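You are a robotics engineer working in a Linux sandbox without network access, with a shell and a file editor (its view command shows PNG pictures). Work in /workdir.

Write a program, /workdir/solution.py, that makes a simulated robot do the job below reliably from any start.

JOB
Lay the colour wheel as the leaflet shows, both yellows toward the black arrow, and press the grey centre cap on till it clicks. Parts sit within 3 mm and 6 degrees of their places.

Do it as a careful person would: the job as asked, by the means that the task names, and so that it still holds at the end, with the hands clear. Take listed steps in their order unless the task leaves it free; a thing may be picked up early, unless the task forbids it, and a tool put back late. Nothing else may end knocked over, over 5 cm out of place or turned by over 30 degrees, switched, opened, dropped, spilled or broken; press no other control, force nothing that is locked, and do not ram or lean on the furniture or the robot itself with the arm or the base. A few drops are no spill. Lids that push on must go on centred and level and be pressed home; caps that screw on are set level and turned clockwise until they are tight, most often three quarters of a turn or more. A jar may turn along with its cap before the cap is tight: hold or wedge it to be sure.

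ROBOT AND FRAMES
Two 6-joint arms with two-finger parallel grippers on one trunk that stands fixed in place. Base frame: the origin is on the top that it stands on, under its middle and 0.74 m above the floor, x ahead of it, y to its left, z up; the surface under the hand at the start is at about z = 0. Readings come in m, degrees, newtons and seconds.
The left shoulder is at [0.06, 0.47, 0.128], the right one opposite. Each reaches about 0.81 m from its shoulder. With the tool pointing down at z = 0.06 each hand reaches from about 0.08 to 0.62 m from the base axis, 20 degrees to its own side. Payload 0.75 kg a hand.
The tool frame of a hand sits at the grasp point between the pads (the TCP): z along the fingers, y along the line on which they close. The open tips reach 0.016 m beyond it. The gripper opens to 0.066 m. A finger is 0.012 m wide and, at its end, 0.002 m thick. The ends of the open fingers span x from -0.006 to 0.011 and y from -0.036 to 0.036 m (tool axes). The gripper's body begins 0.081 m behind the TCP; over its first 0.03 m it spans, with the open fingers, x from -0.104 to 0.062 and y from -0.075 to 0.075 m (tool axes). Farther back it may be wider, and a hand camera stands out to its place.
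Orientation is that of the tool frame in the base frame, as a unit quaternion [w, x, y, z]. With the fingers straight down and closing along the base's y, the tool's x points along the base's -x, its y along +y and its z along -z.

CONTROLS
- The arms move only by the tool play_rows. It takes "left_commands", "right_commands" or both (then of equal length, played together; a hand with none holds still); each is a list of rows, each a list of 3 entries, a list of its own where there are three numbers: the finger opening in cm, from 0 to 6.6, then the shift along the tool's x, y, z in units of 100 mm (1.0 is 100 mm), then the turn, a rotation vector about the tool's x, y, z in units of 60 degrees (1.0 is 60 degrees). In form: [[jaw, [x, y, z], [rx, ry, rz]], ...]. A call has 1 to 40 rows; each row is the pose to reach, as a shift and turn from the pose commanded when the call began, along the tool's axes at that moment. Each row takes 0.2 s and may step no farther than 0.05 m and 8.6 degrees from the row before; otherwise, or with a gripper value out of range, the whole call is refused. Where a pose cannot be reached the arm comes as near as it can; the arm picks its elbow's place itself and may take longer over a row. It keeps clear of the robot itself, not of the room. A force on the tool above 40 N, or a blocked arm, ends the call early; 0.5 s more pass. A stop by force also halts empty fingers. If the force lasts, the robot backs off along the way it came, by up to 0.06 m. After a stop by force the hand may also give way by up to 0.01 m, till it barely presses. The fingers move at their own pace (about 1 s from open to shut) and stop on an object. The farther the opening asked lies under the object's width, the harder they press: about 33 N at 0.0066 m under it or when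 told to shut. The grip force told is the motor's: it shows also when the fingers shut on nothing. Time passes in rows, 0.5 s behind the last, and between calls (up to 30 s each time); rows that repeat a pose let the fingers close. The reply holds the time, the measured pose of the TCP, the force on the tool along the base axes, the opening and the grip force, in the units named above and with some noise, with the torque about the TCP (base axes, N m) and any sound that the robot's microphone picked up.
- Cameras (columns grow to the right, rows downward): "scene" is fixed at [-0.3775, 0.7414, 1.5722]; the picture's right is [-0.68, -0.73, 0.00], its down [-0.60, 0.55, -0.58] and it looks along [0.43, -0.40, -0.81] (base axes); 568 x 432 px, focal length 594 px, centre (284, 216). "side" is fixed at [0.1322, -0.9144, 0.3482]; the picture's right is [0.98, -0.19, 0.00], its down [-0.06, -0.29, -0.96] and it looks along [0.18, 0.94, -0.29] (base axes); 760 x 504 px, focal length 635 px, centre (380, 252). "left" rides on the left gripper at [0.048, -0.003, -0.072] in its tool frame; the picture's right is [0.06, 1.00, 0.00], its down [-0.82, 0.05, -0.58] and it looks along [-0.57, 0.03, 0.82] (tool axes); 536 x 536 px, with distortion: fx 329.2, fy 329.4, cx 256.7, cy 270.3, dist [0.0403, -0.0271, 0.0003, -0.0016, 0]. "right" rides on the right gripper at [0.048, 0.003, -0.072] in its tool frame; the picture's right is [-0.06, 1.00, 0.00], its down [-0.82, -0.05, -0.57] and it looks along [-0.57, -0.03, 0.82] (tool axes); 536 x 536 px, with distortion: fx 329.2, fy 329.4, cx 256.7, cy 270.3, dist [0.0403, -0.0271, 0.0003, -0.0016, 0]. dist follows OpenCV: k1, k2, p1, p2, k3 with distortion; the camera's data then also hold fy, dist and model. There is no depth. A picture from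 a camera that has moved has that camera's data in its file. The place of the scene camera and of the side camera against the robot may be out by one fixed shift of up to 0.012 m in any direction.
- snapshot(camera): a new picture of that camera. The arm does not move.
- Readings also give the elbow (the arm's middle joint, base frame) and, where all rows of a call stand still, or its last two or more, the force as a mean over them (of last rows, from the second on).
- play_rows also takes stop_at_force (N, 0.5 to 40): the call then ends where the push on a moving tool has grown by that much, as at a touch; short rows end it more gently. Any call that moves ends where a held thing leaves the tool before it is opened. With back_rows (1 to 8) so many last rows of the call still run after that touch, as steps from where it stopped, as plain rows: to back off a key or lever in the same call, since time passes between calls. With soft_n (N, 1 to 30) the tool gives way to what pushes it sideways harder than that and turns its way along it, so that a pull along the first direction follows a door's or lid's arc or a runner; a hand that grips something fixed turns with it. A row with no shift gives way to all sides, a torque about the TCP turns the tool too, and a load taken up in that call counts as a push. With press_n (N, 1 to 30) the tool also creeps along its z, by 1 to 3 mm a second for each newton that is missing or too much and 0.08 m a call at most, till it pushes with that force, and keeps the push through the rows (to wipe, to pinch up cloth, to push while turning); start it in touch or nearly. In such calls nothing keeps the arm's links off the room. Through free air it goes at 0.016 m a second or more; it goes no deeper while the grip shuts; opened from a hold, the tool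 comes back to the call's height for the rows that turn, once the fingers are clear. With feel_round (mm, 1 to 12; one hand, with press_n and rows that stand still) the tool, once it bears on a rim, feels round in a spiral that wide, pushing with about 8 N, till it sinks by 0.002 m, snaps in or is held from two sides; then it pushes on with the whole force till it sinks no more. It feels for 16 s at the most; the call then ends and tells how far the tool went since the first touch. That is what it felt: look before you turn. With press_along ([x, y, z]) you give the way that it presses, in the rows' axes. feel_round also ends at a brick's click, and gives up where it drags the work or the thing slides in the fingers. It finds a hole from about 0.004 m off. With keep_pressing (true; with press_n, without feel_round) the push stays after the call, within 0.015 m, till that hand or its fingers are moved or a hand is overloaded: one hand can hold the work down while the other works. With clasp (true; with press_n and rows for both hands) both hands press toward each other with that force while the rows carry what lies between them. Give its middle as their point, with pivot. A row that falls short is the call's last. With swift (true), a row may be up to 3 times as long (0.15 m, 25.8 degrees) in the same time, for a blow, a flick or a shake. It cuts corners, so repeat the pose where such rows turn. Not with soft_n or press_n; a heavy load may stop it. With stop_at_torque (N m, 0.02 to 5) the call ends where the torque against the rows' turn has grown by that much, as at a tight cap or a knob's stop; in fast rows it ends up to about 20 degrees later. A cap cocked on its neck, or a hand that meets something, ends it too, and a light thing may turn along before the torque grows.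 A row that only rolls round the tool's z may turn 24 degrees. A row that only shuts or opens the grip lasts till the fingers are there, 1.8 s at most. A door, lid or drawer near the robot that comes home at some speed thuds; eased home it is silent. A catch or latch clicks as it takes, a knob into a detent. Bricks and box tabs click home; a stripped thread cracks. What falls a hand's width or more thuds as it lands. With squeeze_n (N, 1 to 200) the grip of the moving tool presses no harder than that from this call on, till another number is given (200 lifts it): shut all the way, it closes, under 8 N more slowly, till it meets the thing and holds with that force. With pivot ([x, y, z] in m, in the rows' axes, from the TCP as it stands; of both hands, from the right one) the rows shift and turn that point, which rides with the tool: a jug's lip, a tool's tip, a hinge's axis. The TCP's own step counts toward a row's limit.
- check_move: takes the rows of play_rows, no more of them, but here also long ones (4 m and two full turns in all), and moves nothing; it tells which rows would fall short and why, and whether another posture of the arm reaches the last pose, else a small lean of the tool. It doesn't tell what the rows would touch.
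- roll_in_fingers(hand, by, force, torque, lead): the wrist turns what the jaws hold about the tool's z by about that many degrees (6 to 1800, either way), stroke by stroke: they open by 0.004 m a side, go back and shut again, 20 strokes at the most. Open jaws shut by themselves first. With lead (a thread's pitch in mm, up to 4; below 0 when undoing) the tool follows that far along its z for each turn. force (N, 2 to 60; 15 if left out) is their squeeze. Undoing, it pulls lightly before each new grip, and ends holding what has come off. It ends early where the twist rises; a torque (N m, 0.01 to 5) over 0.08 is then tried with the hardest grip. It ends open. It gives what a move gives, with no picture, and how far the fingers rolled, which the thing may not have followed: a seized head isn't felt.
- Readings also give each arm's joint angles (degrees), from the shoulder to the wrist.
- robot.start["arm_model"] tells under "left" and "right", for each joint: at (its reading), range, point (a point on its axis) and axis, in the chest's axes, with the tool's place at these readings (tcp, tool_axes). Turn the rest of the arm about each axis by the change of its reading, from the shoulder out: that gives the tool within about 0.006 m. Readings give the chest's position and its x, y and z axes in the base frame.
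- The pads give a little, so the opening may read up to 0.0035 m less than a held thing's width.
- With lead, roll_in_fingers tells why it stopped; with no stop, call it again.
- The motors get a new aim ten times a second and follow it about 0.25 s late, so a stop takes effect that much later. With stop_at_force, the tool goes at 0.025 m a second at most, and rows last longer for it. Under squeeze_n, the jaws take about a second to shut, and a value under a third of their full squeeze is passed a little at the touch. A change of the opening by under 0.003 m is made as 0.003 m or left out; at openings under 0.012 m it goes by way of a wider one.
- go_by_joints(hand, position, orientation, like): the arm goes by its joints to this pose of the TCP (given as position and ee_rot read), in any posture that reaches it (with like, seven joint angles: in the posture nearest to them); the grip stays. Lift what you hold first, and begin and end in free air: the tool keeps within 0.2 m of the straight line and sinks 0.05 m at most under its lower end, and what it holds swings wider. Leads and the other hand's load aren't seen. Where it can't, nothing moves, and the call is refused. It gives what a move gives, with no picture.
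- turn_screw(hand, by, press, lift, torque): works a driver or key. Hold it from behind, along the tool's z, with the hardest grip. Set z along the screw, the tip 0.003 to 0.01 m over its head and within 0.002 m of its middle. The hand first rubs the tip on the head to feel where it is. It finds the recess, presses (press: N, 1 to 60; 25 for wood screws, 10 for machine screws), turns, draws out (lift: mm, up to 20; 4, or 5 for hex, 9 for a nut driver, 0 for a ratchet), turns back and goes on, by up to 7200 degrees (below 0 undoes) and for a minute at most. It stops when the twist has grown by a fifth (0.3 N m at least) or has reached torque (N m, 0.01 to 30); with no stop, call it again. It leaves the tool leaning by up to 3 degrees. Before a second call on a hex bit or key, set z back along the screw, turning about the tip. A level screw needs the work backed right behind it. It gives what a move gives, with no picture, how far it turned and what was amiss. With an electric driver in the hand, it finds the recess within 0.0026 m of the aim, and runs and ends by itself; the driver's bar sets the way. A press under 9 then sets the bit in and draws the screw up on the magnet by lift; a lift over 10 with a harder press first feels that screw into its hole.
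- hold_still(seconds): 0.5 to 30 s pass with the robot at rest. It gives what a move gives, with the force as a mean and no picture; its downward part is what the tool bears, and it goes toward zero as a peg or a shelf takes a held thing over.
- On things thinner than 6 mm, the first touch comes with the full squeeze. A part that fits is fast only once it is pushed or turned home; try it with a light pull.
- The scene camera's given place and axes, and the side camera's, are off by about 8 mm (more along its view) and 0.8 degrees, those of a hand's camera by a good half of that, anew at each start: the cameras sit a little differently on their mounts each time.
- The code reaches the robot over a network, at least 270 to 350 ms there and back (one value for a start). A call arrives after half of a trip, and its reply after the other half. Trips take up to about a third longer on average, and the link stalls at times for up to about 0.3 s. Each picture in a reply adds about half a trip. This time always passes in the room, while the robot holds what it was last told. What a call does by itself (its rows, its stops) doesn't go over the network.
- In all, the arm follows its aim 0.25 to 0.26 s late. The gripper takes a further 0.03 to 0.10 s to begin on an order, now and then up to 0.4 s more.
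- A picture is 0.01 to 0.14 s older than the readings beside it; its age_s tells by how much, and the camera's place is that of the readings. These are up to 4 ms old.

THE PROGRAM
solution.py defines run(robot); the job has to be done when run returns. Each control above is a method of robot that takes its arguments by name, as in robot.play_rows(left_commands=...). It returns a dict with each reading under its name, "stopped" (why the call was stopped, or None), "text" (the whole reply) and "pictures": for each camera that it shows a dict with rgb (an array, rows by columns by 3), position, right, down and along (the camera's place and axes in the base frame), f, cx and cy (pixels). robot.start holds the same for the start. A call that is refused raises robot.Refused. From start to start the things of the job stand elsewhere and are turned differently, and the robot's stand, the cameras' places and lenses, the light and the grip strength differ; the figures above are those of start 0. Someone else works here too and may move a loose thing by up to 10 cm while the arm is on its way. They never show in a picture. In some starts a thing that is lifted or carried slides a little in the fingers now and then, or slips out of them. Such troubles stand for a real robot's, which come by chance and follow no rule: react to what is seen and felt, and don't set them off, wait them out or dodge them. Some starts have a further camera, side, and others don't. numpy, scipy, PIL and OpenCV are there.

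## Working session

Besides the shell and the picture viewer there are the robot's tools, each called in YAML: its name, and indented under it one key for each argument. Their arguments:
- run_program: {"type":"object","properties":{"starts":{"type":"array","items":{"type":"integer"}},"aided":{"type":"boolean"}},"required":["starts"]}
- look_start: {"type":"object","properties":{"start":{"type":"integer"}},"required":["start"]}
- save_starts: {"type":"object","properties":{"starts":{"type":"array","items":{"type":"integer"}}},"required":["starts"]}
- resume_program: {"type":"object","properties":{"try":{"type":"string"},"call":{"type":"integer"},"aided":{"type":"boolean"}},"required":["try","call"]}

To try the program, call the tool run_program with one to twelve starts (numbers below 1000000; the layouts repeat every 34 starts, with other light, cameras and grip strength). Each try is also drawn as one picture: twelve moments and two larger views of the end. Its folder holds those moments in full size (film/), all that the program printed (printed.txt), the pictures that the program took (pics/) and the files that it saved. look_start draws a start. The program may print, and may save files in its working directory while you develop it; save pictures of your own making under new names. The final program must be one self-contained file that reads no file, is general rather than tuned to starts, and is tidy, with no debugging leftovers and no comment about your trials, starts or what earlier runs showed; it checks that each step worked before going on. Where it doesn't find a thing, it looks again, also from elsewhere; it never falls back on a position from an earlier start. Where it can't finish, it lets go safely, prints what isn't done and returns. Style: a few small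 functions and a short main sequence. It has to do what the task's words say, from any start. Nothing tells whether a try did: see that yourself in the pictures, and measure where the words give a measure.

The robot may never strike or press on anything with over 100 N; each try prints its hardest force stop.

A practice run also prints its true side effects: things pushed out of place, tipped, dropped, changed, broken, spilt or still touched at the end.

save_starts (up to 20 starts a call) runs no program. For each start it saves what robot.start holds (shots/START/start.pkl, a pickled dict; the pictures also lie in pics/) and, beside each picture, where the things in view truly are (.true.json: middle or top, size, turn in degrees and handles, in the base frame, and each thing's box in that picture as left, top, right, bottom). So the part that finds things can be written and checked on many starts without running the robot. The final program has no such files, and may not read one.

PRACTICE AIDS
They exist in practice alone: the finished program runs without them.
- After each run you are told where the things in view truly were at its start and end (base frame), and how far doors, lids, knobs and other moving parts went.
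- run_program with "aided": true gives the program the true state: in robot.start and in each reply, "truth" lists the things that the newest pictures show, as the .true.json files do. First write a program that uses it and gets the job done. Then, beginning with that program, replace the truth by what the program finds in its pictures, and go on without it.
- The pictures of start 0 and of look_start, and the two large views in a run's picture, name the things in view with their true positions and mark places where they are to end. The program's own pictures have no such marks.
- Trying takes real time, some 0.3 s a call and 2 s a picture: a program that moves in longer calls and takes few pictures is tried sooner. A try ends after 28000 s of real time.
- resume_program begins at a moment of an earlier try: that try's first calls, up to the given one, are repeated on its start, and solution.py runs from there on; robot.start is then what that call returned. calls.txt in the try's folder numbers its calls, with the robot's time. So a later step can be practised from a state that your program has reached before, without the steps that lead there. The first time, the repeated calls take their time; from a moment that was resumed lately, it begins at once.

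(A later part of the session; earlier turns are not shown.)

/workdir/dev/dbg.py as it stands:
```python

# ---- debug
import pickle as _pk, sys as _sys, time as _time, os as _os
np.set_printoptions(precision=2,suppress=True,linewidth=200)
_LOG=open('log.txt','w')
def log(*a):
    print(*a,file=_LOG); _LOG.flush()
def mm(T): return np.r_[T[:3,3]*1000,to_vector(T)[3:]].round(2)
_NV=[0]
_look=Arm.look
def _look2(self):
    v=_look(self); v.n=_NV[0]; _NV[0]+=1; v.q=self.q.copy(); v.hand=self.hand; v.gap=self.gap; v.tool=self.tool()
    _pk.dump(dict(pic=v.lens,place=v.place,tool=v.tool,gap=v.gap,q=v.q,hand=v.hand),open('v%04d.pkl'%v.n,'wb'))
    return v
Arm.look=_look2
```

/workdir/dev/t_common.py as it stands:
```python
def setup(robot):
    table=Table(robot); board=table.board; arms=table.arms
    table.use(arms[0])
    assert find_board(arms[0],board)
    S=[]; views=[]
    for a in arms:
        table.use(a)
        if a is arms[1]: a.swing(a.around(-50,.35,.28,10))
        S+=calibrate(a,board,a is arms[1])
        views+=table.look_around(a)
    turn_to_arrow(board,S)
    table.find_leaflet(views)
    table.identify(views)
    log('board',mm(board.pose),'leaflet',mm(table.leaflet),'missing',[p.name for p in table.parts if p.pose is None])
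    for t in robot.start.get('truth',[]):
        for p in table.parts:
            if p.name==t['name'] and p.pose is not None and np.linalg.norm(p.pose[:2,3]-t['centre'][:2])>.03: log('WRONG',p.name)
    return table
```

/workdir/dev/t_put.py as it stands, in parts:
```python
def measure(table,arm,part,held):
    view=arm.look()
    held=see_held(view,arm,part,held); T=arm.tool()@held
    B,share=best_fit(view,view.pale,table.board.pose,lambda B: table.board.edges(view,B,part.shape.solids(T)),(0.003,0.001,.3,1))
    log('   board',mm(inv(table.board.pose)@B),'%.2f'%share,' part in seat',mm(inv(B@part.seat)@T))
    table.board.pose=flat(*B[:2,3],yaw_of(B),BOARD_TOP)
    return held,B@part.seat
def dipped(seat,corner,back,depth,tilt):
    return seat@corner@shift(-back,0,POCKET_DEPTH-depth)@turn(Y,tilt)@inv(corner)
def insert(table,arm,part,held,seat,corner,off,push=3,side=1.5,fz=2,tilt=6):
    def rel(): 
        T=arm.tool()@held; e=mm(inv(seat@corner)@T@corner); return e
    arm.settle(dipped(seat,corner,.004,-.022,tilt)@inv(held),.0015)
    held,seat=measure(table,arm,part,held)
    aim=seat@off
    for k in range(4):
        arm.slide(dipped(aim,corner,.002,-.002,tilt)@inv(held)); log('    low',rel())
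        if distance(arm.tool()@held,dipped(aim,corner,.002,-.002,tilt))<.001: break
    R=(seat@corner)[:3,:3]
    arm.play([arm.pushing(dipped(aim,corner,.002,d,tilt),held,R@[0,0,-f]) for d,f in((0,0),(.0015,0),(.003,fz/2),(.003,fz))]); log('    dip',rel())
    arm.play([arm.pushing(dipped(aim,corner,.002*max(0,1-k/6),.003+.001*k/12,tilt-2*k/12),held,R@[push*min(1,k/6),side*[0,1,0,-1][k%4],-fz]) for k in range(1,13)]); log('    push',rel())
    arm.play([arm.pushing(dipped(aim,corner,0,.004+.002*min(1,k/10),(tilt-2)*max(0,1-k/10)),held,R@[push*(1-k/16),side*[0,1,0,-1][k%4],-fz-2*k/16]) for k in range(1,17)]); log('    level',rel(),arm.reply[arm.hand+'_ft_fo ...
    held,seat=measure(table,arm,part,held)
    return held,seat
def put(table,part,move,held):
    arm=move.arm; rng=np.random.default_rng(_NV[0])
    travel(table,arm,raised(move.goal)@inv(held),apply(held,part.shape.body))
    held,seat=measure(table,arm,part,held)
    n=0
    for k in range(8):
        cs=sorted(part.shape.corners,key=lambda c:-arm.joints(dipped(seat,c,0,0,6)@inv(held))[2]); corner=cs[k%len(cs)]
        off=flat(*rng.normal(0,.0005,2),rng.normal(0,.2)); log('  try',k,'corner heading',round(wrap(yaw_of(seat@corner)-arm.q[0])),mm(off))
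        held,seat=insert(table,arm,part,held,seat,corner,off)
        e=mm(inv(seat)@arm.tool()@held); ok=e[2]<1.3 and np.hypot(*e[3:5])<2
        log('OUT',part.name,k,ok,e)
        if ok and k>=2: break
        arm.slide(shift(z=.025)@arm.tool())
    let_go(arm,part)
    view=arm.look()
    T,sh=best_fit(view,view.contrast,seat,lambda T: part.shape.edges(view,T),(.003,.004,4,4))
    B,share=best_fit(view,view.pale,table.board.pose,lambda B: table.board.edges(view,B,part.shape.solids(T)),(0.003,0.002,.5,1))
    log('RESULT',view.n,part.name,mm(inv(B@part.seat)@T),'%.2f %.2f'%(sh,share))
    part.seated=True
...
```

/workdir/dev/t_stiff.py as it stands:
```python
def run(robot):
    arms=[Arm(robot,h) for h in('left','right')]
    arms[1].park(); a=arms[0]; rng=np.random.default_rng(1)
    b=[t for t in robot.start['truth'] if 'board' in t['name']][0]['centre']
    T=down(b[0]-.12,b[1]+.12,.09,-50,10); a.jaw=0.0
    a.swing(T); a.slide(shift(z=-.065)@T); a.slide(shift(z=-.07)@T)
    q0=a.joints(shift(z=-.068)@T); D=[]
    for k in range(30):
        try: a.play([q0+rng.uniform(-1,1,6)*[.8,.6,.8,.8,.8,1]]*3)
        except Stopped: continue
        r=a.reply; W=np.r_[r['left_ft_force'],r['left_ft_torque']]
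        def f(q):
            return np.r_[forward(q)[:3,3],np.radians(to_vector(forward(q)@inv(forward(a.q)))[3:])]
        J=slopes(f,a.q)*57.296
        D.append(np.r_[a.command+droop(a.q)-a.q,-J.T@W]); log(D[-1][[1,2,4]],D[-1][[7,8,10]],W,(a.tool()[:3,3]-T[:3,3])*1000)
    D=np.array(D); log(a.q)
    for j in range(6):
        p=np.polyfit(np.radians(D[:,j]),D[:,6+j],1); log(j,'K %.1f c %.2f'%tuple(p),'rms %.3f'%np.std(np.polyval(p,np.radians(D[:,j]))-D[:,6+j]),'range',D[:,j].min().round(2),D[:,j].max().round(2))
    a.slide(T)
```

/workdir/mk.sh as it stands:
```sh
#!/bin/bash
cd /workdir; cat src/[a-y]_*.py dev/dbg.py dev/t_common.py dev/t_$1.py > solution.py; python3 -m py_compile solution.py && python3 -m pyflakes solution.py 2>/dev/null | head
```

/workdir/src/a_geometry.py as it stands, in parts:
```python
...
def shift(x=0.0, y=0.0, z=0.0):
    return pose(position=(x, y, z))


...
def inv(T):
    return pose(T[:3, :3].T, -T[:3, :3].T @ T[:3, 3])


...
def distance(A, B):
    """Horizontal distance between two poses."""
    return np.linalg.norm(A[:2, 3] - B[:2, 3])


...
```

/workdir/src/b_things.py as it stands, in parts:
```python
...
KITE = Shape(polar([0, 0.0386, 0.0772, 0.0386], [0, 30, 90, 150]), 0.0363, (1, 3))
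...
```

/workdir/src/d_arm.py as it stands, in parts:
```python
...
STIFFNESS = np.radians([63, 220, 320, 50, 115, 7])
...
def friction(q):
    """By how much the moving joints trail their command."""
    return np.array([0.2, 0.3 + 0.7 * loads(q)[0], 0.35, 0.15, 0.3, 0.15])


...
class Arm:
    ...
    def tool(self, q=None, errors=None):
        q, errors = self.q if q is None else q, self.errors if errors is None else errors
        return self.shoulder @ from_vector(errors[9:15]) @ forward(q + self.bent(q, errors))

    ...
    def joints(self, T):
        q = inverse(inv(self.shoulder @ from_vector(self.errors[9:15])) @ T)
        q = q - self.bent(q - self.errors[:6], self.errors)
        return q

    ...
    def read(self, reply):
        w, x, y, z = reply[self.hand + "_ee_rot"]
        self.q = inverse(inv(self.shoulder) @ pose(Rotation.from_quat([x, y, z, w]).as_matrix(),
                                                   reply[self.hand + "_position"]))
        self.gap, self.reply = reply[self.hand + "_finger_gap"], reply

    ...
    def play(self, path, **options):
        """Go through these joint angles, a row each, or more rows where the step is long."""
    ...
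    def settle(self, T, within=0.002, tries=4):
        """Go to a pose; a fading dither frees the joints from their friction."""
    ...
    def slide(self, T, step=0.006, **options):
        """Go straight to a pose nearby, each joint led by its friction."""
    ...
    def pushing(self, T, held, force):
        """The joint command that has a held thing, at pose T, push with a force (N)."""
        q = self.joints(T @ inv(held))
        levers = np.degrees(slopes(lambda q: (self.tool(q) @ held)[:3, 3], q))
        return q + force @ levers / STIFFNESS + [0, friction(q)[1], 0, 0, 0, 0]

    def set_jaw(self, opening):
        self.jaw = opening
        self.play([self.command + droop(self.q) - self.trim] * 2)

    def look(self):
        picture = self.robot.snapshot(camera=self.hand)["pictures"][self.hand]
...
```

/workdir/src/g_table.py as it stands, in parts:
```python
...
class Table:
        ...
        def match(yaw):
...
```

```bash
cd /workdir && sed 's/  */ /g' runs/019_*/log.txt > /tmp/l; head -45 /tmp/l; grep -E "^(OUT|RESULT|FAIL)" /tmp/l
```

```text
board [390.24 -3.67 20. -0. -0. -90.33] leaflet [608.24 -63.67 0. 0. 0. -2. ] missing []
yellow kite left True [-174.71 -23. -24.55] [ -50. 55. 48. -7. 64. -151.]
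 seen 53 [ 1.7 -0.26 3.93 0.37 0.36 0.01]
 at [-0.26 1.41 1.31 0.2 0.07 0.22]
 gap 0.0115 20.7 [-0.23 1.32 1.31 0.2 0.07 0.22]
 held 54 [-2.14 0.51 -0.94 -0.19 0.42 0.09] 0.96
 held 55 [ 0.12 0.13 0.18 0.13 -0.13 0.02] 1.00
 board [ 0.31 -0. -0.12 0.06 0.06 0.02] 1.00 part in seat [ 2.29 -2.15 52.68 0.52 -0.8 -0.03]
 try 0 corner heading 155 [ 0.42 -1.49 0. 0. 0. -0.06]
 held 56 [ 0.05 0.16 0.31 0.21 0.08 -0.09] 0.93
 board [-0.44 -0.02 0.01 0.01 0.08 0. ] 0.98 part in seat [ 5.01 -0.69 30.82 1.87 -5.86 -0.13]
 low [-2.34 0.86 6.93 0.05 6.19 -0.17]
 dip [-2.94 -0.11 3.9 -0.08 6.21 0.01]
 push [-0.36 -1.41 3.52 0.18 4.45 0.48]
 level [ 1.65 -1.32 -2.37 0.05 -0.31 0.24] [-3.2, 5.4, 6.9]
 held 57 [-0.43 -0.35 2.7 -0.41 0.47 -0.38] 0.96
 board [ 0.28 0.1 0.33 -0.07 0.06 0.02] 0.89 part in seat [-0.83 -0.23 0.05 -0.47 0.64 -0.26]
OUT yellow kite 0 True [-0.83 -0.23 0.05 -0.47 0.64 -0.26]
 try 1 corner heading -55 [ 0.72 -0.62 0. 0. 0. 0.01]
 held 58 [ 0.6 0.51 0.84 0.82 -1.05 0.39] 0.93
 board [-0.3 -0.15 0.11 0.03 -0.01 -0.01] 0.90 part in seat [-1.48 0.45 29.15 2.18 4.82 0.22]
 low [-2.25 0.13 4.79 -0.1 6.1 -0.02]
 low [-0.47 0.44 6.15 0.09 6. 0.08]
 low [-1.91 0.04 6.18 -0.23 6.14 0.12]
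 dip [-2.42 0.32 0.11 -0.02 6.05 0.16]
 push [-1.64 0.8 -1.96 -0.34 4.34 0.06]
 level [-0.24 1.14 0.02 -0. 0. 0.03] [6.2, -5.3, 13.4]
 held 59 [-1.26 -0.76 -0.2 -0.74 0.97 -0.01] 0.90
 board [ 0.17 0.28 0.47 -0.05 0.04 0.02] 0.88 part in seat [ 0.39 -0.72 -0.2 -0.61 0.71 -0.08]
OUT yellow kite 1 True [ 0.39 -0.72 -0.2 -0.61 0.71 -0.08]
 try 2 corner heading 155 [ 0.75 -0.58 0. 0. 0. 0.16]
 held 60 [ 0.73 0.68 1.27 0.97 -0.96 0.74] 0.94
 board [ 0.21 0.04 0.2 0.02 0.07 -0.03] 0.98 part in seat [ 5.8 0.52 31.99 2.2 -6.82 0.7 ]
 low [-1.21 1.39 6.6 -0.01 5.76 0.08]
 low [-1.43 1.35 6.91 0.05 5.76 0.49]
 low [-2.4 0.8 6.95 -0.09 6.1 0.35]
 dip [-3.47 0.07 4.25 -0.11 6.34 0.53]
 push [-1.43 -0.13 4.92 0.05 4.27 0.66]
 level [-2.58 -1.39 6.74 -0.31 0.7 0.13] [-4.8, 6.2, 12.7]
 held 61 [-0.67 -0.61 -1.16 -0.35 0.65 0.49] 0.87
 board [-0.27 -0.17 0.17 -0.01 0.04 0.02] 0.85 part in seat [ 3.3 0.75 5.62 0.14 -0. 0.58]
OUT yellow kite 2 False [ 3.3 0.75 5.62 0.14 -0. 0.58]
 try 3 corner heading -55 [0.95 0.22 0. 0. 0. 0.33]
 held 62 [ 0.67 0.3 1.3 -0.09 -0.62 0.3 ] 0.94
 board [ 0.09 -0.19 0.01 0.07 0.03 -0.02] 0.93 part in seat [-1.19 0.55 34.37 1.53 4.91 0.15]
OUT yellow kite 0 True [-0.83 -0.23 0.05 -0.47 0.64 -0.26]
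OUT yellow kite 1 True [ 0.39 -0.72 -0.2 -0.61 0.71 -0.08]
OUT yellow kite 2 False [ 3.3 0.75 5.62 0.14 -0. 0.58]
OUT yellow kite 3 True [ 0.38 -0.63 -0.07 0.32 0.44 -0.13]
RESULT 64 yellow kite [ 0.25 -0.32 0.12 -0.18 0.48 0.03] 0.99 0.99
OUT red kite 0 False [-3.24 1.71 4.33 0.31 0.85 -1.55]
OUT red kite 1 False [-5.82 3.88 6.62 0.66 1.23 -1.71]
OUT red kite 2 False [-3.51 3.48 8.24 0.48 0.63 -0.55]
OUT red kite 3 True [-0.77 -0.22 0.25 0.16 -0.18 0.05]
RESULT 76 red kite [-0.75 -0.17 1.04 0.49 -0.06 0.11] 0.99 0.97
OUT blue kite 0 False [ 1. -2.98 6.17 -1.12 0.52 5.06]
OUT blue kite 1 True [-0.39 -0.99 0.39 -0.31 0.78 0.38]
OUT blue kite 2 False [ -1.25 -10.4 18.68 -3.85 1.71 -1.39]
OUT blue kite 3 True [-0.12 -0.72 0.6 0.19 0.45 0.05]
RESULT 88 blue kite [ 0.37 -0.42 1.7 0.42 -0.14 -0.04] 0.98 0.92
OUT orange triangle 0 True [-0.43 0.2 0.81 0.26 -0.48 -0.13]
OUT orange triangle 1 False [-0.75 0.37 0.84 2.31 0.04 -0.01]
OUT orange triangle 2 True [-0.61 0.28 0.76 1.03 0.02 0.08]
RESULT 98 orange triangle [ 0.52 1.36 -2.7 0.49 -0.41 -0.11] 0.90 0.89
OUT violet triangle 0 True [ 0.03 0.22 0.96 0.07 -0. 0.04]
OUT violet triangle 1 True [ 1.4 -0.13 -0.83 -0.89 -0.64 0.12]
OUT violet triangle 2 True [ 1.03 -0.19 0.6 0.2 -0.27 -0.05]
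RESULT 108 violet triangle [ 1.43 -0.27 0.2 -0.56 -0.26 0.01] 0.99 0.81
OUT green triangle 0 False [ 0.23 0.29 1.56 -1.47 0.15 -0.07]
OUT green triangle 1 True [ 0.27 0.27 0.98 -0.71 -0.24 0. ]
OUT green triangle 2 True [ 0.29 0.26 1.21 -1.16 -0.15 -0.08]
RESULT 118 green triangle [-0.01 0.06 1.47 -0.61 0.37 -0.13] 1.00 0.82
OUT yellow segment 0 False [-3.31 3.12 6.66 0.97 1.16 -2.07]
OUT yellow segment 1 False [-3.29 1.2 6.44 0.63 1.21 -0.54]
OUT yellow segment 2 False [-1.41 1.19 5.36 0.88 -0.82 -0.07]
OUT yellow segment 3 False [-1.11 0.18 1.93 0.67 0.67 0.35]
OUT yellow segment 4 False [-3.81 1.97 8.21 1.66 1.56 -0.49]
OUT yellow segment 5 False [-0.73 0.26 1.32 0.03 -1.06 0.12]
OUT yellow segment 6 False [-1.4 1.19 4.05 1.42 -0.33 -0.07]
OUT yellow segment 7 False [-0.9 0.22 1.53 1.31 0.14 0.32]
RESULT 138 yellow segment [-0.13 1.98 2.56 1.36 -1.29 -1.08] 0.73 0.87
OUT amber segment 0 True [-0.09 0.2 -0.02 -0.04 -0.64 0.29]
OUT amber segment 1 True [ 0.27 0.85 -0.03 0.04 -0.75 0.22]
OUT amber segment 2 False [-1.32 2.04 5.49 1.17 -0.17 -0.49]
OUT amber segment 3 True [-0.86 0.6 0.79 -0.01 0.05 0.07]
RESULT 153 amber segment [ 0.59 0.72 -0.88 0.06 -0.72 -0.35] 0.82 0.73
OUT orange segment 0 True [-0.07 0.12 0.49 1.85 -0.14 0.44]
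OUT orange segment 1 False [-1.2 -0.97 5.61 0.21 0.33 0.33]
OUT orange segment 2 True [-0.16 0.92 -0.16 0.45 -0.11 0.2 ]
RESULT 163 orange segment [ 0.21 0.57 0.63 -0.23 -0.27 -0.23] 0.88 0.77
OUT scarlet segment 0 True [ 0.4 0.53 0.82 0.9 0.27 -0.46]
OUT scarlet segment 1 False [ 0.13 0.47 4.86 1.78 -0.63 -0.11]
OUT scarlet segment 2 False [-3.13 0.25 3.74 2.34 0.8 1.76]
OUT scarlet segment 3 False [-0.23 -0.25 1.58 0.1 0.05 -0.17]
OUT scarlet segment 4 False [-2.76 -0.91 6.99 -1.05 1.42 -0.19]
OUT scarlet segment 5 False [-0.51 -2.56 6.39 -2.73 0.56 -0.88]
OUT scarlet segment 6 False [-0.07 -0.6 1.38 -0.07 0.48 -0.12]
OUT scarlet segment 7 False [-0.17 -0.63 1.31 -0.04 0.64 -0.17]
RESULT 183 scarlet segment [-0.04 -0.69 1.86 -1.34 0.13 -0.02] 1.00 0.74
```

```bash
cd /workdir && python3 - <<'EOF'
import re
L=open('/tmp/l').read().split('\n'); blk=[]; last=None
for l in L:
    if l.startswith(' try'): blk=[l]
    elif blk:
        blk.append(l)
        if l.startswith('OUT'):
            f=lambda k:[x for x in blk if x.startswith(' '+k)][-1]
            v=lambda k:' '.join('%.1f'%float(x) for x in re.findall(r'-?\d+\.\d*',f(k))[:3])
            print(l[4:].split('[')[0],'| h',blk[0].split()[4],'off',' '.join(re.findall(r'-?\d+\.\d*',blk[0])[:2]),'| low',v('low'),'| dip',v('dip'),'| push',v('push'),'| lev',v('level'),'| F',f('level').split('] [')[1],'held',v('held')); blk=[]
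    if re.match(r'\w+ \w+ (left|right) True',l): print(l)
EOF
```

```text
yellow kite left True [-174.71 -23. -24.55] [ -50. 55. 48. -7. 64. -151.]
yellow kite 0 True  | h 155 off 0.42 -1.49 | low -2.3 0.9 6.9 | dip -2.9 -0.1 3.9 | push -0.4 -1.4 3.5 | lev 1.6 -1.3 -2.4 | F -3.2, 5.4, 6.9] held -0.4 -0.3 2.7
yellow kite 1 True  | h -55 off 0.72 -0.62 | low -1.9 0.0 6.2 | dip -2.4 0.3 0.1 | push -1.6 0.8 -2.0 | lev -0.2 1.1 0.0 | F 6.2, -5.3, 13.4] held -1.3 -0.8 -0.2
yellow kite 2 False  | h 155 off 0.75 -0.58 | low -2.4 0.8 7.0 | dip -3.5 0.1 4.2 | push -1.4 -0.1 4.9 | lev -2.6 -1.4 6.7 | F -4.8, 6.2, 12.7] held -0.7 -0.6 -1.2
yellow kite 3 True  | h -55 off 0.95 0.22 | low -1.4 -0.1 7.9 | dip -1.6 0.6 0.9 | push -1.6 0.9 -1.0 | lev -0.1 1.5 1.3 | F 3.0, -2.7, 15.4] held -1.4 -0.5 -1.1
red kite left True [ -0. -164. -0.] [-61. 55. 49. 10. 64. 147.]
red kite 0 False  | h -164 off -0.29 0.01 | low -2.8 -0.7 8.7 | dip -3.4 -1.1 2.7 | push 0.7 -1.0 2.4 | lev -1.4 -0.9 3.2 | F -5.8, 11.2, 8.3] held -0.6 0.2 1.1
red kite 1 False  | h 46 off -0.19 0.72 | low -2.7 -0.7 6.3 | dip -0.9 -2.3 3.7 | push 3.3 -2.3 2.9 | lev 3.9 -2.1 5.9 | F 4.3, -7.3, 13.9] held -0.1 0.4 1.6
red kite 2 False  | h -164 off 0.26 0.33 | low -1.6 -0.2 8.1 | dip -3.8 -0.1 5.1 | push -1.0 0.3 5.5 | lev -2.0 0.1 6.6 | F 2.7, -4.9, 15.5] held -0.1 0.7 1.5
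red kite 3 True  | h 46 off 0.47 -0.32 | low -3.2 0.6 6.1 | dip -1.6 -0.7 5.4 | push 0.8 1.4 0.6 | lev 1.8 1.3 3.8 | F 0.5, -0.1, 14.1] held 1.9 -0.9 -3.1
blue kite left True [173.87 46.59 -0. ] [-55. 55. 47. 1. 79. 66.]
blue kite 0 False  | h -80 off 0.31 -0.37 | low -3.8 0.2 8.5 | dip -3.1 0.8 2.5 | push -1.0 0.9 1.5 | lev 1.0 1.2 3.7 | F -8.0, 12.5, 10.8] held 1.1 0.2 2.6
blue kite 1 True  | h 70 off -0.27 0.65 | low -2.5 0.9 4.1 | dip -1.7 1.6 0.7 | push -1.3 1.1 -0.3 | lev -0.5 1.4 0.6 | F -0.4, -0.2, 15.1] held -0.4 -0.3 -0.2
blue kite 2 False  | h -80 off -0.91 0.28 | low -0.2 2.8 18.8 | dip 0.2 3.7 18.2 | push 2.2 5.1 18.2 | lev 3.5 6.2 19.7 | F -10.9, 14.2, 21.0] held 0.0 -1.3 -0.7
blue kite 3 True  | h 71 off 0.34 0.28 | low -0.9 0.7 7.2 | dip -1.6 1.3 0.4 | push -1.7 1.0 -1.4 | lev -1.0 1.0 0.5 | F -10.9, 15.5, 10.8] held -0.1 -0.0 0.1
orange triangle right True [-68.88 166.3 0. ] [ 50. 54. 48. 2. 74. 153.]
orange triangle 0 True  | h -111 off 0.06 0.36 | low -1.9 0.7 10.0 | dip -2.2 1.8 4.5 | push 1.5 -0.5 0.2 | lev 1.3 -0.4 0.1 | F -6.6, -8.4, 6.1] held 0.1 -0.1 0.3
orange triangle 1 False  | h -111 off -0.25 0.3 | low -2.5 0.5 9.1 | dip -2.4 1.8 4.4 | push 1.5 -0.8 -0.2 | lev 1.2 0.2 0.0 | F -7.1, -7.5, 9.4] held 0.1 0.4 0.1
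orange triangle 2 True  | h -111 off -0.15 -0.12 | low -3.0 0.5 10.7 | dip -2.9 1.1 4.0 | push 1.6 -0.7 -0.1 | lev 1.3 0.0 0.3 | F -6.6, -7.7, 6.6] held 0.1 0.2 0.1
violet triangle right True [ 0. 180. 0.] [ 60. 54. 49. 2. 74. -32.]
violet triangle 0 True  | h 119 off -0.4 -1.02 | low -3.5 -0.2 10.8 | dip -4.2 -0.6 7.0 | push 1.6 0.6 2.0 | lev 1.2 0.8 0.4 | F -9.6, -15.2, 4.1] held -0.2 0.2 0.3
violet triangle 1 True  | h 119 off 0.37 -0.15 | low -2.5 -1.0 9.7 | dip -2.6 -0.7 3.5 | push 1.5 0.7 0.8 | lev 1.3 0.6 0.5 | F -6.4, -10.8, 6.5] held 1.3 -0.2 -1.4
violet triangle 2 True  | h 119 off 0.86 0.53 | low -1.4 -1.2 12.1 | dip -1.9 -1.1 5.6 | push 1.7 0.9 0.7 | lev 1.1 0.0 0.6 | F 0.2, 1.3, 8.8] held 0.4 -0.0 -0.1
green triangle right True [-143.14 -82.64 -30.43] [ 60. 56. 48. -12. 52. -146.]
green triangle 0 False  | h 0 off -0.15 -0.42 | low -1.9 -0.2 10.0 | dip -2.4 0.0 1.1 | push -1.0 -0.5 0.2 | lev 0.0 -0.9 -0.4 | F -7.9, -14.3, 5.1] held -0.5 -1.1 1.5
green triangle 1 True  | h 0 off -0.33 0.08 | low -1.5 0.1 10.8 | dip -1.7 0.1 3.0 | push 1.2 -1.4 -1.6 | lev 1.6 -1.6 -1.0 | F 0.8, 1.3, 5.7] held -1.0 -2.4 1.7
green triangle 2 True  | h 0 off 0.22 0.39 | low -1.8 -1.1 7.6 | dip -0.9 -0.3 4.5 | push -0.5 -0.9 -0.4 | lev 0.2 -0.9 0.3 | F -7.9, -13.8, 7.1] held -0.0 -0.9 0.5
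yellow segment right True [ -79.18 -137.15 -16.83] [ 51. 55. 50. -9. 49. -156.]
yellow segment 0 False  | h 165 off -0.12 -0.29 | low -1.5 0.1 7.0 | dip -3.8 -0.2 4.7 | push -0.2 -0.7 3.9 | lev -2.2 -0.6 4.6 | F -2.5, -3.7, 10.2] held -0.7 1.0 1.4
yellow segment 1 False  | h -110 off -0.54 0.73 | low -2.0 0.1 9.3 | dip -2.8 0.6 1.3 | push -0.4 0.2 2.5 | lev -0.7 1.9 5.8 | F -2.7, -3.8, 11.2] held -0.1 -0.4 -0.2
yellow segment 2 False  | h 91 off 0.48 -0.13 | low -2.6 0.8 5.5 | dip -2.9 -0.4 4.0 | push -0.4 -0.0 1.2 | lev 0.2 0.3 2.1 | F -4.5, -3.8, 9.9] held 0.1 0.8 2.5
yellow segment 3 False  | h 6 off -0.19 -0.29 | low -1.9 0.4 2.9 | dip -1.6 0.7 0.3 | push 0.2 -0.2 1.1 | lev 1.1 -0.6 3.5 | F -10.0, -12.5, 12.1] held 0.6 -0.7 -1.6
yellow segment 4 False  | h 166 off -0.79 -0.43 | low -2.8 -0.8 8.0 | dip -3.2 -1.3 4.5 | push -1.5 -1.2 4.3 | lev -3.0 -1.1 5.6 | F 0.1, 1.2, 14.6] held -0.2 -0.1 1.3
yellow segment 5 False  | h -110 off -0.47 -1.11 | low -2.7 -0.0 10.7 | dip -2.6 -0.2 2.3 | push 2.0 -1.6 0.1 | lev 1.1 -0.5 1.4 | F -12.3, -15.2, 6.1] held 0.2 -0.3 -0.4
yellow segment 6 False  | h 91 off 0.46 -0.06 | low -2.2 0.5 7.7 | dip -2.5 -0.8 4.3 | push -0.2 -0.1 1.3 | lev 0.3 0.3 2.6 | F -3.0, -1.6, 9.5] held 0.1 0.9 1.0
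yellow segment 7 False  | h 7 off -0.3 -0.83 | low -2.3 0.7 4.3 | dip -2.4 0.3 -0.7 | push -0.5 -0.5 -0.1 | lev 0.3 -0.7 2.2 | F -3.0, -4.5, 10.7] held 0.5 -0.7 -1.0
amber segment right True [ 22.46 -170.59 1.57] [ 45. 58. 42. 7. 70. 146.]
amber segment 0 True  | h 143 off -0.28 -0.31 | low -1.9 0.4 9.2 | dip -3.4 -0.4 3.5 | push 0.3 1.2 1.9 | lev -0.4 0.7 -0.7 | F 6.8, 4.6, 12.8] held 0.1 0.0 0.3
amber segment 1 True  | h -133 off 0.35 0.08 | low -1.0 -0.0 6.8 | dip -1.3 0.7 1.5 | push 1.9 -0.2 1.0 | lev 1.6 0.5 0.5 | F -5.8, -5.0, 6.9] held 0.2 0.1 -0.4
amber segment 2 False  | h 68 off -0.46 0.42 | low -2.7 -1.0 7.5 | dip -2.7 -1.5 3.0 | push -1.8 -1.2 2.7 | lev -1.5 -2.3 5.0 | F 5.5, 5.7, 16.3] held 0.6 0.2 -0.2
amber segment 3 True  | h -17 off 0.31 -0.4 | low -2.7 -0.2 6.2 | dip -2.9 -2.8 -1.1 | push -1.2 -2.0 -1.8 | lev -0.3 -1.5 -0.1 | F 6.9, 6.5, 12.2] held -0.1 -0.2 0.6
orange segment right True [-68.88 166.3 0. ] [ 46. 52. 51. 2. 73. 149.]
orange segment 0 True  | h -164 off -0.1 0.03 | low -2.1 -0.2 6.9 | dip -3.6 0.3 4.8 | push -0.1 1.4 4.5 | lev 1.5 1.1 0.4 | F -1.2, -1.4, 8.2] held -0.1 -0.2 0.1
orange segment 1 False  | h 111 off -0.74 -0.04 | low -2.0 -0.2 7.0 | dip -2.9 -1.6 4.2 | push -1.0 -0.5 2.7 | lev -1.0 -0.3 3.7 | F -2.1, -2.4, 12.3] held 0.1 -0.1 1.8
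orange segment 2 True  | h -48 off 0.31 0.83 | low -2.5 -1.1 6.4 | dip -2.1 0.2 4.0 | push 0.6 0.1 -1.7 | lev 1.2 0.4 -0.2 | F -8.5, -8.4, 5.5] held 1.1 1.2 0.2
scarlet segment right True [155.88 90. -0. ] [ 49. 45. 64. 2. 67. -13.]
scarlet segment 0 True  | h 163 off -0.29 0.46 | low -2.5 0.1 7.2 | dip -2.1 1.1 2.4 | push 0.7 0.4 1.7 | lev 1.8 0.3 -0.3 | F -7.8, -9.2, 10.9] held -0.3 -0.3 1.0
scarlet segment 1 False  | h -81 off -0.2 0.14 | low -0.8 -0.5 8.5 | dip -1.3 0.2 3.2 | push -0.8 -0.6 3.2 | lev -0.2 0.2 4.8 | F -5.9, -6.2, 16.6] held 0.5 0.9 -0.6
scarlet segment 2 False  | h 78 off -0.25 -0.08 | low -2.1 0.3 8.4 | dip -2.7 -0.6 1.9 | push -1.3 -0.9 1.8 | lev -1.0 -1.5 3.5 | F 0.9, 1.2, 16.8] held -0.5 0.3 -0.5
scarlet segment 3 False  | h 4 off 0.29 0.75 | low -2.0 -0.4 7.4 | dip -2.9 -0.5 0.6 | push -1.9 -0.1 0.4 | lev -0.8 0.1 1.0 | F -2.8, -3.3, 12.7] held 0.1 -0.8 0.3
scarlet segment 4 False  | h 164 off -1.27 -0.26 | low -2.9 0.9 7.1 | dip -4.6 0.6 4.2 | push -1.0 0.6 3.5 | lev -1.3 0.6 6.6 | F -5.9, -6.2, 17.0] held -0.3 -0.3 -0.1
scarlet segment 5 False  | h -81 off 0.11 0.04 | low -1.5 0.8 7.8 | dip -1.8 1.2 5.2 | push -1.2 0.8 5.4 | lev -1.1 1.6 6.5 | F 0.3, 1.0, 19.3] held -0.1 -0.6 -0.5
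scarlet segment 6 False  | h 78 off 0.83 0.95 | low -1.7 0.8 7.7 | dip -0.2 0.6 0.9 | push 1.2 0.6 0.6 | lev 1.1 0.6 1.2 | F -4.9, -7.2, 10.6] held -0.1 0.1 0.0
scarlet segment 7 False  | h 3 off 0.81 0.64 | low -4.0 0.6 6.0 | dip -1.6 0.3 1.8 | push -0.4 0.1 1.3 | lev 0.0 0.2 1.1 | F 5.3, 5.6, 16.2] held 0.1 -0.2 -0.0
```

```bash
cd /workdir && python3 - <<'EOF'
p='src/d_arm.py'; s=open(p).read()
s=s.replace('''        return q + force @ levers / STIFFNESS + [0, friction(q)[1], 0, 0, 0, 0]
''','''        return q + force @ levers / STIFFNESS

    def follow(self, path):
        """Go along a path of joint angles, each joint led by its friction."""
        lead = friction(self.q) * np.clip(np.diff([self.q, *path], axis=0) / 0.03, -1, 1)
        self.play([*path + lead, path[-1] + lead[-1], path[-1]])
''')
open(p,'w').write(s)
p='dev/t_put.py'; s=open(p).read()
a=s.index('def insert('); b=s.index('def put(')
s=s[:a]+'''def insert(table,arm,part,held,seat,corner,off,push=2.5,side=1,tilt=9):
    def rel(): 
        T=arm.tool()@held; e=mm(inv(seat@corner)@T@corner); return e
    out=shift(y=.001*(part.shape is KITE))
    arm.settle(dipped(seat@np.linalg.matrix_power(out,5),corner,.003,-.02,tilt)@inv(held),.0015)
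    held,seat=measure(table,arm,part,held)
    aim=seat@off
    for k in range(4):
        arm.slide(dipped(aim@out,corner,.003,-.004,tilt)@inv(held)); log('    low',rel())
        if distance(arm.tool()@held,dipped(aim@out,corner,.003,-.004,tilt))<.0013: break
    q=arm.joints(dipped(aim@out,corner,.003,.002,tilt)@inv(held)); f=friction(q)[1]
    extra=f*.5
    for k in range(8):
        z=rel()[2]
        if z<4.7: break
        arm.play([q+[0,extra,0,0,0,0]]*2); extra+=np.degrees(.0007/distance(arm.shoulder,seat))*min(3,z-3.7)
    log('    dip',rel(),k)
    R=(seat@corner)[:3,:3]
    d=min(.003,max(.0015,(6-rel()[2])/1000))
    arm.follow([arm.pushing(dipped(aim,corner,.003*max(0,1-k/3),d,tilt),held,R@[push*min(1,k/4),side*[0,1,0,-1][k%4]*(k>3),0]) for k in range(1,9)]); log('    push',rel())
    arm.follow([arm.pushing(dipped(aim,corner,0,.003+.003*min(1,k/10),tilt*max(0,1-k/10)),held,R@[push*min(1,(14-k)/5),side*[0,1,0,-1][k%4],-3*k/14]) for k in range(1,15)]); log('    level',rel(),arm.reply[arm.hand+'_ft_force'])
    held,seat=measure(table,arm,part,held)
    return held,seat
'''+s[b:]
s=s.replace("corner=cs[k%len(cs)]","cs=[c for c in cs if arm.joints(dipped(seat,c,0,-.02,9)@inv(held))[2]>24] or cs[:1]; corner=cs[k%len(cs)]").replace("ok=e[2]<1.3 and np.hypot(*e[3:5])<2","ok=e[2]<1.9 and np.hypot(*e[3:5])<2.5").replace("range(8):\n        cs","range(6):\n        cs")
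open(p,'w').write(s)
EOF
cat > dev/ins.py <<'EOF'
import re,sys,glob
for r in sorted(glob.glob('/workdir/runs/%s_*'%sys.argv[1])):
  L=re.sub(' +',' ',open(r+'/log.txt').read()).split('\n'); blk=[]; n=g=0
  for l in L:
    if l.startswith(' try'): blk=[l]
    elif l.startswith('FAIL'): print(l)
    elif blk:
        blk.append(l)
        if l.startswith('OUT'):
            f=lambda k:[x for x in blk if x.startswith(' '+k)][-1]
            v=lambda k:' '.join('%.1f'%float(x) for x in re.findall(r'-?\d+\.\d*',f(k))[:3])
            n+=1; g+='True' in l
            if 'False' in l or len(sys.argv)>2: print(l[4:].split('[')[0],'| h',blk[0].split()[4],'| low',v('low'),'| dip',v('dip'),f('dip')[-1],'| push',v('push'),'| lev',v('level'),'| F',f('level').split('] [')[1],'held',v('held'),'|',l.split('[')[1])
            blk=[]
  print(r,g,'of',n)
EOF
./mk.sh put
```

```text
(no output)
```

run_program:
  starts: [10,35]
  aided: true

```text
start 10: the program ran to its end; ended at 1354 s after 666 calls; force stops 0; side effects: none; picture: runs/020_start10/film.png
truly, at the start (base frame, m): colour wheel board middle [0.39, 0.0, 0.019], turned -90.0 degrees; yellow kite middle [0.419, 0.267, 0.014], turned -109.0 degrees; red kite middle [0.29, 0.317, 0.014], turned -98.0 degrees; blue kite middle [0.094, 0.305, 0.014], turned 76.0 degrees; orange triangle middle [0.387, -0.19, 0.014], turned 12.0 degrees; violet triangle middle [0.346, -0.467, 0.014], turned 1.0 degrees; green triangle middle [0.506, -0.299, 0.014], turned -67.0 degrees; yellow segment middle [0.194, -0.138, 0.014], turned 30.0 degrees; amber segment middle [0.55, 0.305, 0.014], turned -157.0 degrees; orange segment middle [0.371, -0.374, 0.014], turned 23.0 degrees; scarlet segment middle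 [0.15, 0.08, 0.014], turned 39.0 degrees; red segment middle [0.442, 0.389, 0.014], turned -100.0 degrees; magenta segment middle [0.281, -0.293, 0.014], turned 85.0 degrees; violet segment middle [0.182, 0.26, 0.014], turned -38.0 degrees; indigo segment middle [0.506, -0.444, 0.014], turned 106.0 degrees; blue segment middle [0.557, 0.218, 0.014], turned -98.0 degrees
truly, at the end (base frame, m): colour wheel board middle [0.392, -0.001, 0.019], turned -90.0 degrees; yellow kite middle [0.43, -0.001, 0.03], turned -90.0 degrees; red kite middle [0.372, -0.034, 0.03], turned 150.0 degrees; blue kite middle [0.373, 0.031, 0.03], turned 30.0 degrees; orange triangle middle [0.42, -0.05, 0.03], turned -150.0 degrees; violet triangle middle [0.334, 0.0, 0.03], turned 90.0 degrees; green triangle middle [0.42, 0.05, 0.03], turned -30.0 degrees; yellow segment middle [0.489, 0.0, 0.03], turned -90.0 degrees; amber segment middle [0.475, -0.048, 0.03], turned -120.0 degrees; orange segment middle [0.44, -0.084, 0.03], turned -150.0 degrees; scarlet segment middle [0.391, -0.097, 0.03], turned -180.0 degrees; red segment middle [0.442, 0.389, 0.014], turned -100.0 degrees; magenta segment middle [0.281, -0.293, 0.014], turned 85.0 degrees; violet segment middle [0.182, 0.26, 0.014], turned -38.0 degrees; indigo segment middle [0.506, -0.444, 0.014], turned 106.0 degrees; blue segment middle [0.557, 0.218, 0.014], turned -98.0 degrees

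start 35: the program ran to its end; ended at 1321 s after 633 calls; force stops 0; side effects: none; picture: runs/020_start35/film.png
truly, at the start (base frame, m): colour wheel board middle [0.385, 0.12, 0.019], turned -90.0 degrees; yellow kite middle [0.383, 0.32, 0.014], turned -93.0 degrees; red kite middle [0.447, 0.563, 0.014], turned -6.0 degrees; blue kite middle [0.231, 0.533, 0.014], turned -21.0 degrees; orange triangle middle [0.456, -0.079, 0.014], turned -170.0 degrees; violet triangle middle [0.163, 0.062, 0.014], turned 129.0 degrees; green triangle middle [0.271, -0.14, 0.014], turned 69.0 degrees; yellow segment middle [0.413, -0.246, 0.014], turned 11.0 degrees; amber segment middle [0.178, 0.208, 0.014], turned 127.0 degrees; orange segment middle [0.627, -0.235, 0.014], turned 175.0 degrees; scarlet segment middle [0.438, 0.459, 0.014], turned -5.0 degrees; red segment middle [0.216, 0.433, 0.014], turned 151.0 degrees; magenta segment middle [0.281, -0.268, 0.014], turned 37.0 degrees; violet segment middle [0.235, 0.315, 0.014], turned 78.0 degrees; indigo segment middle [0.518, -0.188, 0.014], turned 73.0 degrees; blue segment middle [0.581, 0.419, 0.014], turned -44.0 degrees
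truly, at the end (base frame, m): colour wheel board middle [0.385, 0.12, 0.019], turned -90.0 degrees; yellow kite middle [0.468, 0.339, 0.014], turned -98.0 degrees; red kite middle [0.366, 0.087, 0.03], turned 150.0 degrees; blue kite middle [0.366, 0.153, 0.03], turned 30.0 degrees; orange triangle middle [0.414, 0.07, 0.03], turned -150.0 degrees; violet triangle middle [0.327, 0.121, 0.03], turned 90.0 degrees; green triangle middle [0.415, 0.17, 0.03], turned -30.0 degrees; yellow segment middle [0.482, 0.119, 0.03], turned -90.0 degrees; amber segment middle [0.468, 0.071, 0.03], turned -120.0 degrees; orange segment middle [0.433, 0.037, 0.03], turned -151.0 degrees; scarlet segment middle [0.384, 0.023, 0.03], turned 179.0 degrees; red segment middle [0.216, 0.433, 0.014], turned 151.0 degrees; magenta segment middle [0.281, -0.268, 0.014], turned 37.0 degrees; violet segment middle [0.235, 0.315, 0.014], turned 78.0 degrees; indigo segment middle [0.518, -0.188, 0.014], turned 73.0 degrees; blue segment middle [0.581, 0.419, 0.014], turned -44.0 degrees
```

```bash
cd /workdir && python3 dev/ins.py 020; python3 dev/ins.py 020 all | grep True | head -24
```

```text
red kite 1 False  | h 46 | low -2.1 -2.0 6.8 | dip -3.5 -4.2 3.8 1 | push 4.7 1.1 4.9 | lev 7.7 0.3 7.3 | F -0.5, 1.3, 7.3] held 0.1 -0.3 0.9 | -8.32 -0.43 7.25 0.39 0.97 6.95]
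blue kite 2 False  | h -80 | low -3.1 -0.6 7.4 | dip -3.2 -1.4 2.4 1 | push -0.6 -0.3 3.9 | lev 0.1 -0.1 3.4 | F 1.7, -1.9, 11.3] held 1.1 -0.5 1.6 |  1.61 -1.52 4.71 -1.23 -0.17 -0.48]
orange triangle 1 False  | h -111 | low -4.1 -0.3 11.7 | dip -3.4 -0.7 2.5 5 | push 1.1 -0.1 1.3 | lev 0.9 -0.4 0.9 | F -0.3, -0.7, 2.3] held 0.2 0.9 -0.3 | 0.05 0.69 0.44 4.28 0.32 0.05]
green triangle 1 False  | h 0 | low -4.3 -1.6 8.5 | dip -3.7 -1.2 4.1 1 | push 0.1 0.4 7.1 | lev 2.9 0.6 6.8 | F -3.5, -5.8, 5.5] held -0.1 -0.5 0.4 | -0.98 4.13 7.09 -0.76 0.37 0.23]
yellow segment 1 False  | h -110 | low -2.5 -1.2 10.3 | dip -2.7 0.3 4.3 4 | push 1.6 -1.1 2.3 | lev 1.4 -0.6 0.5 | F -2.0, -1.8, 1.9] held -0.0 -0.5 0.8 |  0.12 0.01 2.01 -1.4 -0.23 -0.06]
amber segment 2 False  | h 68 | low -2.7 -0.2 8.7 | dip -2.4 0.7 2.2 1 | push 9.6 4.5 6.6 | lev 8.9 3.2 5.7 | F -5.8, -3.2, 4.3] held 0.7 0.1 0.7 | -3.65 -8.87 6.56 0.65 0.6 0.39]
orange segment 1 False  | h 110 | low -3.3 -0.3 12.7 | dip -3.6 -0.2 4.1 4 | push 5.0 -0.9 6.6 | lev 3.4 -2.9 6.3 | F -3.5, -2.0, 2.9] held 0.5 0.4 0.2 | -0.2 -5.12 6.54 0.04 0.17 1.98]
orange segment 2 False  | h -49 | low -1.6 0.8 10.4 | dip -1.4 0.8 3.2 4 | push 10.5 -3.7 8.3 | lev 9.9 -4.2 7.0 | F 2.3, 0.7, 5.4] held 0.5 0.4 -0.3 | -6.44 7.81 6.61 2.08 1.13 -0.96]
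orange segment 3 False  | h 36 | low -2.6 -0.0 10.2 | dip -2.8 0.5 3.1 3 | push -0.1 -0.1 3.1 | lev 0.6 -0.4 0.5 | F 4.7, 5.2, 6.0] held 0.4 -0.3 1.8 | -0.97 -1.47 2.39 0.49 -0.05 -0.09]
scarlet segment 1 False  | h -81 | low -2.7 -0.3 8.1 | dip -2.8 0.4 2.6 3 | push -1.3 -1.4 1.1 | lev -0.5 0.2 3.0 | F -0.1, 2.0, 8.4] held 0.7 1.1 0.6 |  0.38 0.35 4.08 2.19 -0.87 -0.29]
/workdir/runs/020_start10 24 of 34
FAIL Setback('the fingers missed it') time_s: 300.5
yellow segment 1 False  | h -102 | low -1.9 -0.2 10.4 | dip -2.5 0.5 3.8 3 | push 0.8 0.1 3.5 | lev 0.3 -0.2 0.3 | F -7.2, 5.9, 0.1] held -0.7 -0.6 1.4 | -0.26 -0.28 2.37 -0.12 2.13 0.12]
amber segment 0 False  | h 155 | low -1.3 -0.3 8.2 | dip -1.2 0.3 4.5 3 | push 0.6 -0.6 3.3 | lev 1.0 -1.2 1.3 | F 0.1, -0.2, 2.6] held 0.6 0.4 0.3 | -0.14 -0.67 2.28 1.04 -0.95 -0.16]
orange segment 2 False  | h -50 | low -3.4 -0.3 8.9 | dip -1.7 1.1 6.2 7 | push 0.1 0.5 6.0 | lev 1.8 0.5 3.9 | F 7.1, 7.0, 8.3] held 0.7 0.8 -2.6 | -0.85 -0.04 2.04 -0.37 -0.82 -0.18]
/workdir/runs/020_start35 25 of 28
yellow kite 0 True  | h 155 | low -2.2 0.3 8.6 | dip -3.9 -0.8 3.4 4 | push 1.0 -1.5 1.3 | lev 1.0 -1.4 1.0 | F 6.5, -6.4, 6.6] held -0.2 -0.2 -0.6 | -0.12 -0.05 0.26 0.04 0.93 0.57]
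yellow kite 1 True  | h -55 | low -2.2 -0.2 11.7 | dip -1.7 0.4 3.4 2 | push 0.6 1.9 5.0 | lev -0.1 0.9 -0.1 | F -1.2, 2.0, 1.6] held -1.5 -0.6 0.3 |  0.39 -0.64 0.12 -0.55 0.77 -0.04]
yellow kite 2 True  | h 154 | low -4.1 0.9 11.6 | dip -4.5 0.6 3.7 3 | push 1.3 -1.6 1.9 | lev 0.6 -1.8 0.9 | F -2.1, 3.0, 1.8] held -0.5 -0.4 -0.6 | -0.1 0.32 0.41 0.02 0.75 0.19]
red kite 0 True  | h -164 | low -4.8 2.0 12.2 | dip -4.3 1.8 3.8 5 | push 1.8 -1.3 2.1 | lev 1.0 -0.5 0.9 | F 0.1, -0.6, 4.0] held 0.0 -0.0 0.0 | -0.26 1.23 0.63 -0.05 -0.16 -0.01]
red kite 2 True  | h -164 | low -4.4 0.6 9.0 | dip -4.3 1.1 2.4 4 | push 0.7 -0.9 1.1 | lev 0.8 -0.9 0.9 | F 1.2, -3.3, 7.7] held 0.2 -0.1 -0.1 | -0.21 1.35 0.71 -0. -0.14 0.02]
blue kite 0 True  | h -80 | low -1.8 -2.0 8.5 | dip -1.6 -1.3 4.1 3 | push 1.5 -1.5 4.9 | lev 0.3 -1.6 0.7 | F -3.2, 4.4, 5.1] held -0.1 -0.1 -0.2 | -0.38 -0.73 0.35 -0.3 1.18 0.35]
blue kite 1 True  | h 70 | low -3.0 0.8 4.9 | dip -2.7 1.0 2.4 1 | push -0.7 1.8 1.6 | lev -0.3 1.2 0.4 | F -0.4, 0.7, 6.3] held -0.1 -0.2 0.2 |  0.5 -0.51 1.05 0.13 0.45 0.21]
blue kite 3 True  | h 70 | low -2.9 0.8 8.9 | dip -3.7 0.2 3.3 3 | push -0.3 0.7 2.0 | lev 0.1 0.9 0.4 | F -3.0, 6.3, 2.4] held -0.3 -0.1 0.3 |  0.36 -0.33 0.62 0.02 0.39 0.2 ]
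orange triangle 0 True  | h -111 | low -2.1 -0.5 10.8 | dip -2.5 -0.5 2.1 4 | push 1.4 -0.2 3.0 | lev 1.0 0.6 0.2 | F 0.0, -0.5, 2.5] held 0.1 -0.0 0.0 | -0.8 -0.31 0.69 0.62 -0.03 -0.18]
orange triangle 2 True  | h -111 | low -2.6 -0.8 10.9 | dip -3.5 -0.3 2.1 4 | push 1.3 -0.2 1.4 | lev 1.3 -0.1 0.2 | F -7.3, -8.3, -0.7] held -0.1 -0.1 0.1 |  0.14 0.23 0.69 -0.32 -0.35 -0.11]
violet triangle 0 True  | h 120 | low -2.7 0.9 10.6 | dip -2.9 0.7 4.1 2 | push 0.9 0.6 2.8 | lev 0.1 -1.0 1.4 | F 0.3, 0.7, 3.2] held 0.2 0.1 -0.1 |  1.58 -0.53 1.26 -0.1 -0.5 -0.01]
violet triangle 1 True  | h 119 | low -2.9 1.0 11.8 | dip -2.6 0.2 3.6 3 | push 1.2 1.2 2.7 | lev 0.6 -0.5 0.9 | F -2.9, -4.0, 0.9] held -0.5 0.1 0.7 | -0.33 0.47 1.88 -0.6 -0.11 -0.01]
violet triangle 2 True  | h 119 | low -3.1 0.9 10.5 | dip -3.5 0.5 2.3 4 | push 0.6 0.8 0.6 | lev 1.1 0.4 1.1 | F -7.7, -12.0, -0.3] held -0.1 0.2 0.2 | -0.15 0.57 1.33 -0.47 -0.07 -0.08]
green triangle 0 True  | h 0 | low -4.5 -0.7 5.7 | dip -4.5 -0.8 1.9 1 | push -0.4 -0.6 3.5 | lev -1.3 -0.7 0.1 | F -0.7, 1.2, 4.6] held -0.1 -0.5 1.2 |  0.21 0.54 1.84 -2.03 0.12 -0. ]
green triangle 2 True  | h 0 | low -3.0 0.4 9.4 | dip -3.3 0.7 1.6 3 | push 0.1 -0.5 3.2 | lev 0.2 -0.8 0.8 | F 5.8, 10.4, 7.3] held -0.4 -0.8 -0.4 |  0.03 0.64 0.94 -2.01 0.79 -0.05]
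yellow segment 0 True  | h 166 | low -4.0 -0.1 10.5 | dip -4.4 0.5 3.5 5 | push 1.6 0.6 2.5 | lev 0.5 0.4 1.2 | F -0.4, 0.1, 3.8] held 0.0 -0.3 -0.0 | -0.8 0.2 1.28 -0.85 -0.43 -0.01]
yellow segment 2 True  | h 91 | low -3.7 0.5 7.6 | dip -4.5 1.6 3.6 2 | push 0.8 0.9 3.5 | lev -0.5 -0.3 0.6 | F 5.1, 7.7, 6.4] held 0.1 -0.6 -0.4 | -1.17 0.45 0.73 -0.46 -0.17 0.01]
amber segment 0 True  | h 143 | low -3.9 1.0 9.2 | dip -4.2 -0.5 4.1 5 | push 1.1 0.9 3.6 | lev 0.5 0.5 2.1 | F -7.1, -6.4, -0.6] held -0.1 -0.2 0.3 |  0.26 -0.16 1.65 0.47 0.41 0.36]
amber segment 1 True  | h -133 | low -2.1 0.2 9.4 | dip -2.1 0.6 4.2 3 | push 2.0 0.6 4.9 | lev 0.8 0.9 0.6 | F -0.1, -0.8, 3.0] held -0.3 -0.1 0.3 | -0.77 0.41 0.94 0.21 -0.05 0.05]
amber segment 3 True  | h 142 | low -3.4 -0.3 9.0 | dip -3.9 -0.6 4.2 2 | push 0.5 1.4 2.3 | lev 0.1 0.4 -0.3 | F 10.3, 9.0, 8.5] held -0.3 0.2 1.0 | -0.72 -0.32 0.75 -0.05 -0.25 0.06]
orange segment 0 True  | h -164 | low -2.5 -0.8 10.3 | dip -5.3 -0.7 4.0 4 | push 0.7 1.0 3.8 | lev 0.2 1.5 1.2 | F -9.2, -10.9, -0.7] held 0.5 0.4 -0.6 | -0.65 0.65 0.22 1.99 0.23 0.44]
orange segment 4 True  | h -164 | low -3.2 -0.2 10.1 | dip -4.4 0.3 4.1 4 | push 0.0 1.7 2.2 | lev 0.9 1.1 1.4 | F -2.2, -3.1, 2.5] held 0.4 -0.1 0.2 | -0.43 0.08 1.51 1.26 0.04 0.04]
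scarlet segment 0 True  | h 163 | low -4.1 0.3 11.8 | dip -2.8 -0.0 3.6 3 | push 1.5 -0.1 2.1 | lev 1.1 -0.4 1.4 | F -6.1, -7.1, 1.0] held -0.1 -0.2 -0.2 |  0.02 -0.26 1.36 0.71 0.33 -0.13]
scarlet segment 2 True  | h 78 | low -2.2 0.9 7.1 | dip -2.5 0.8 3.8 3 | push -0.1 2.4 3.3 | lev 1.1 1.1 -0.7 | F 3.6, 5.4, 4.2] held 0.1 0.5 1.7 |  0.43 -0.22 0.95 0.02 0.57 0.02]
```

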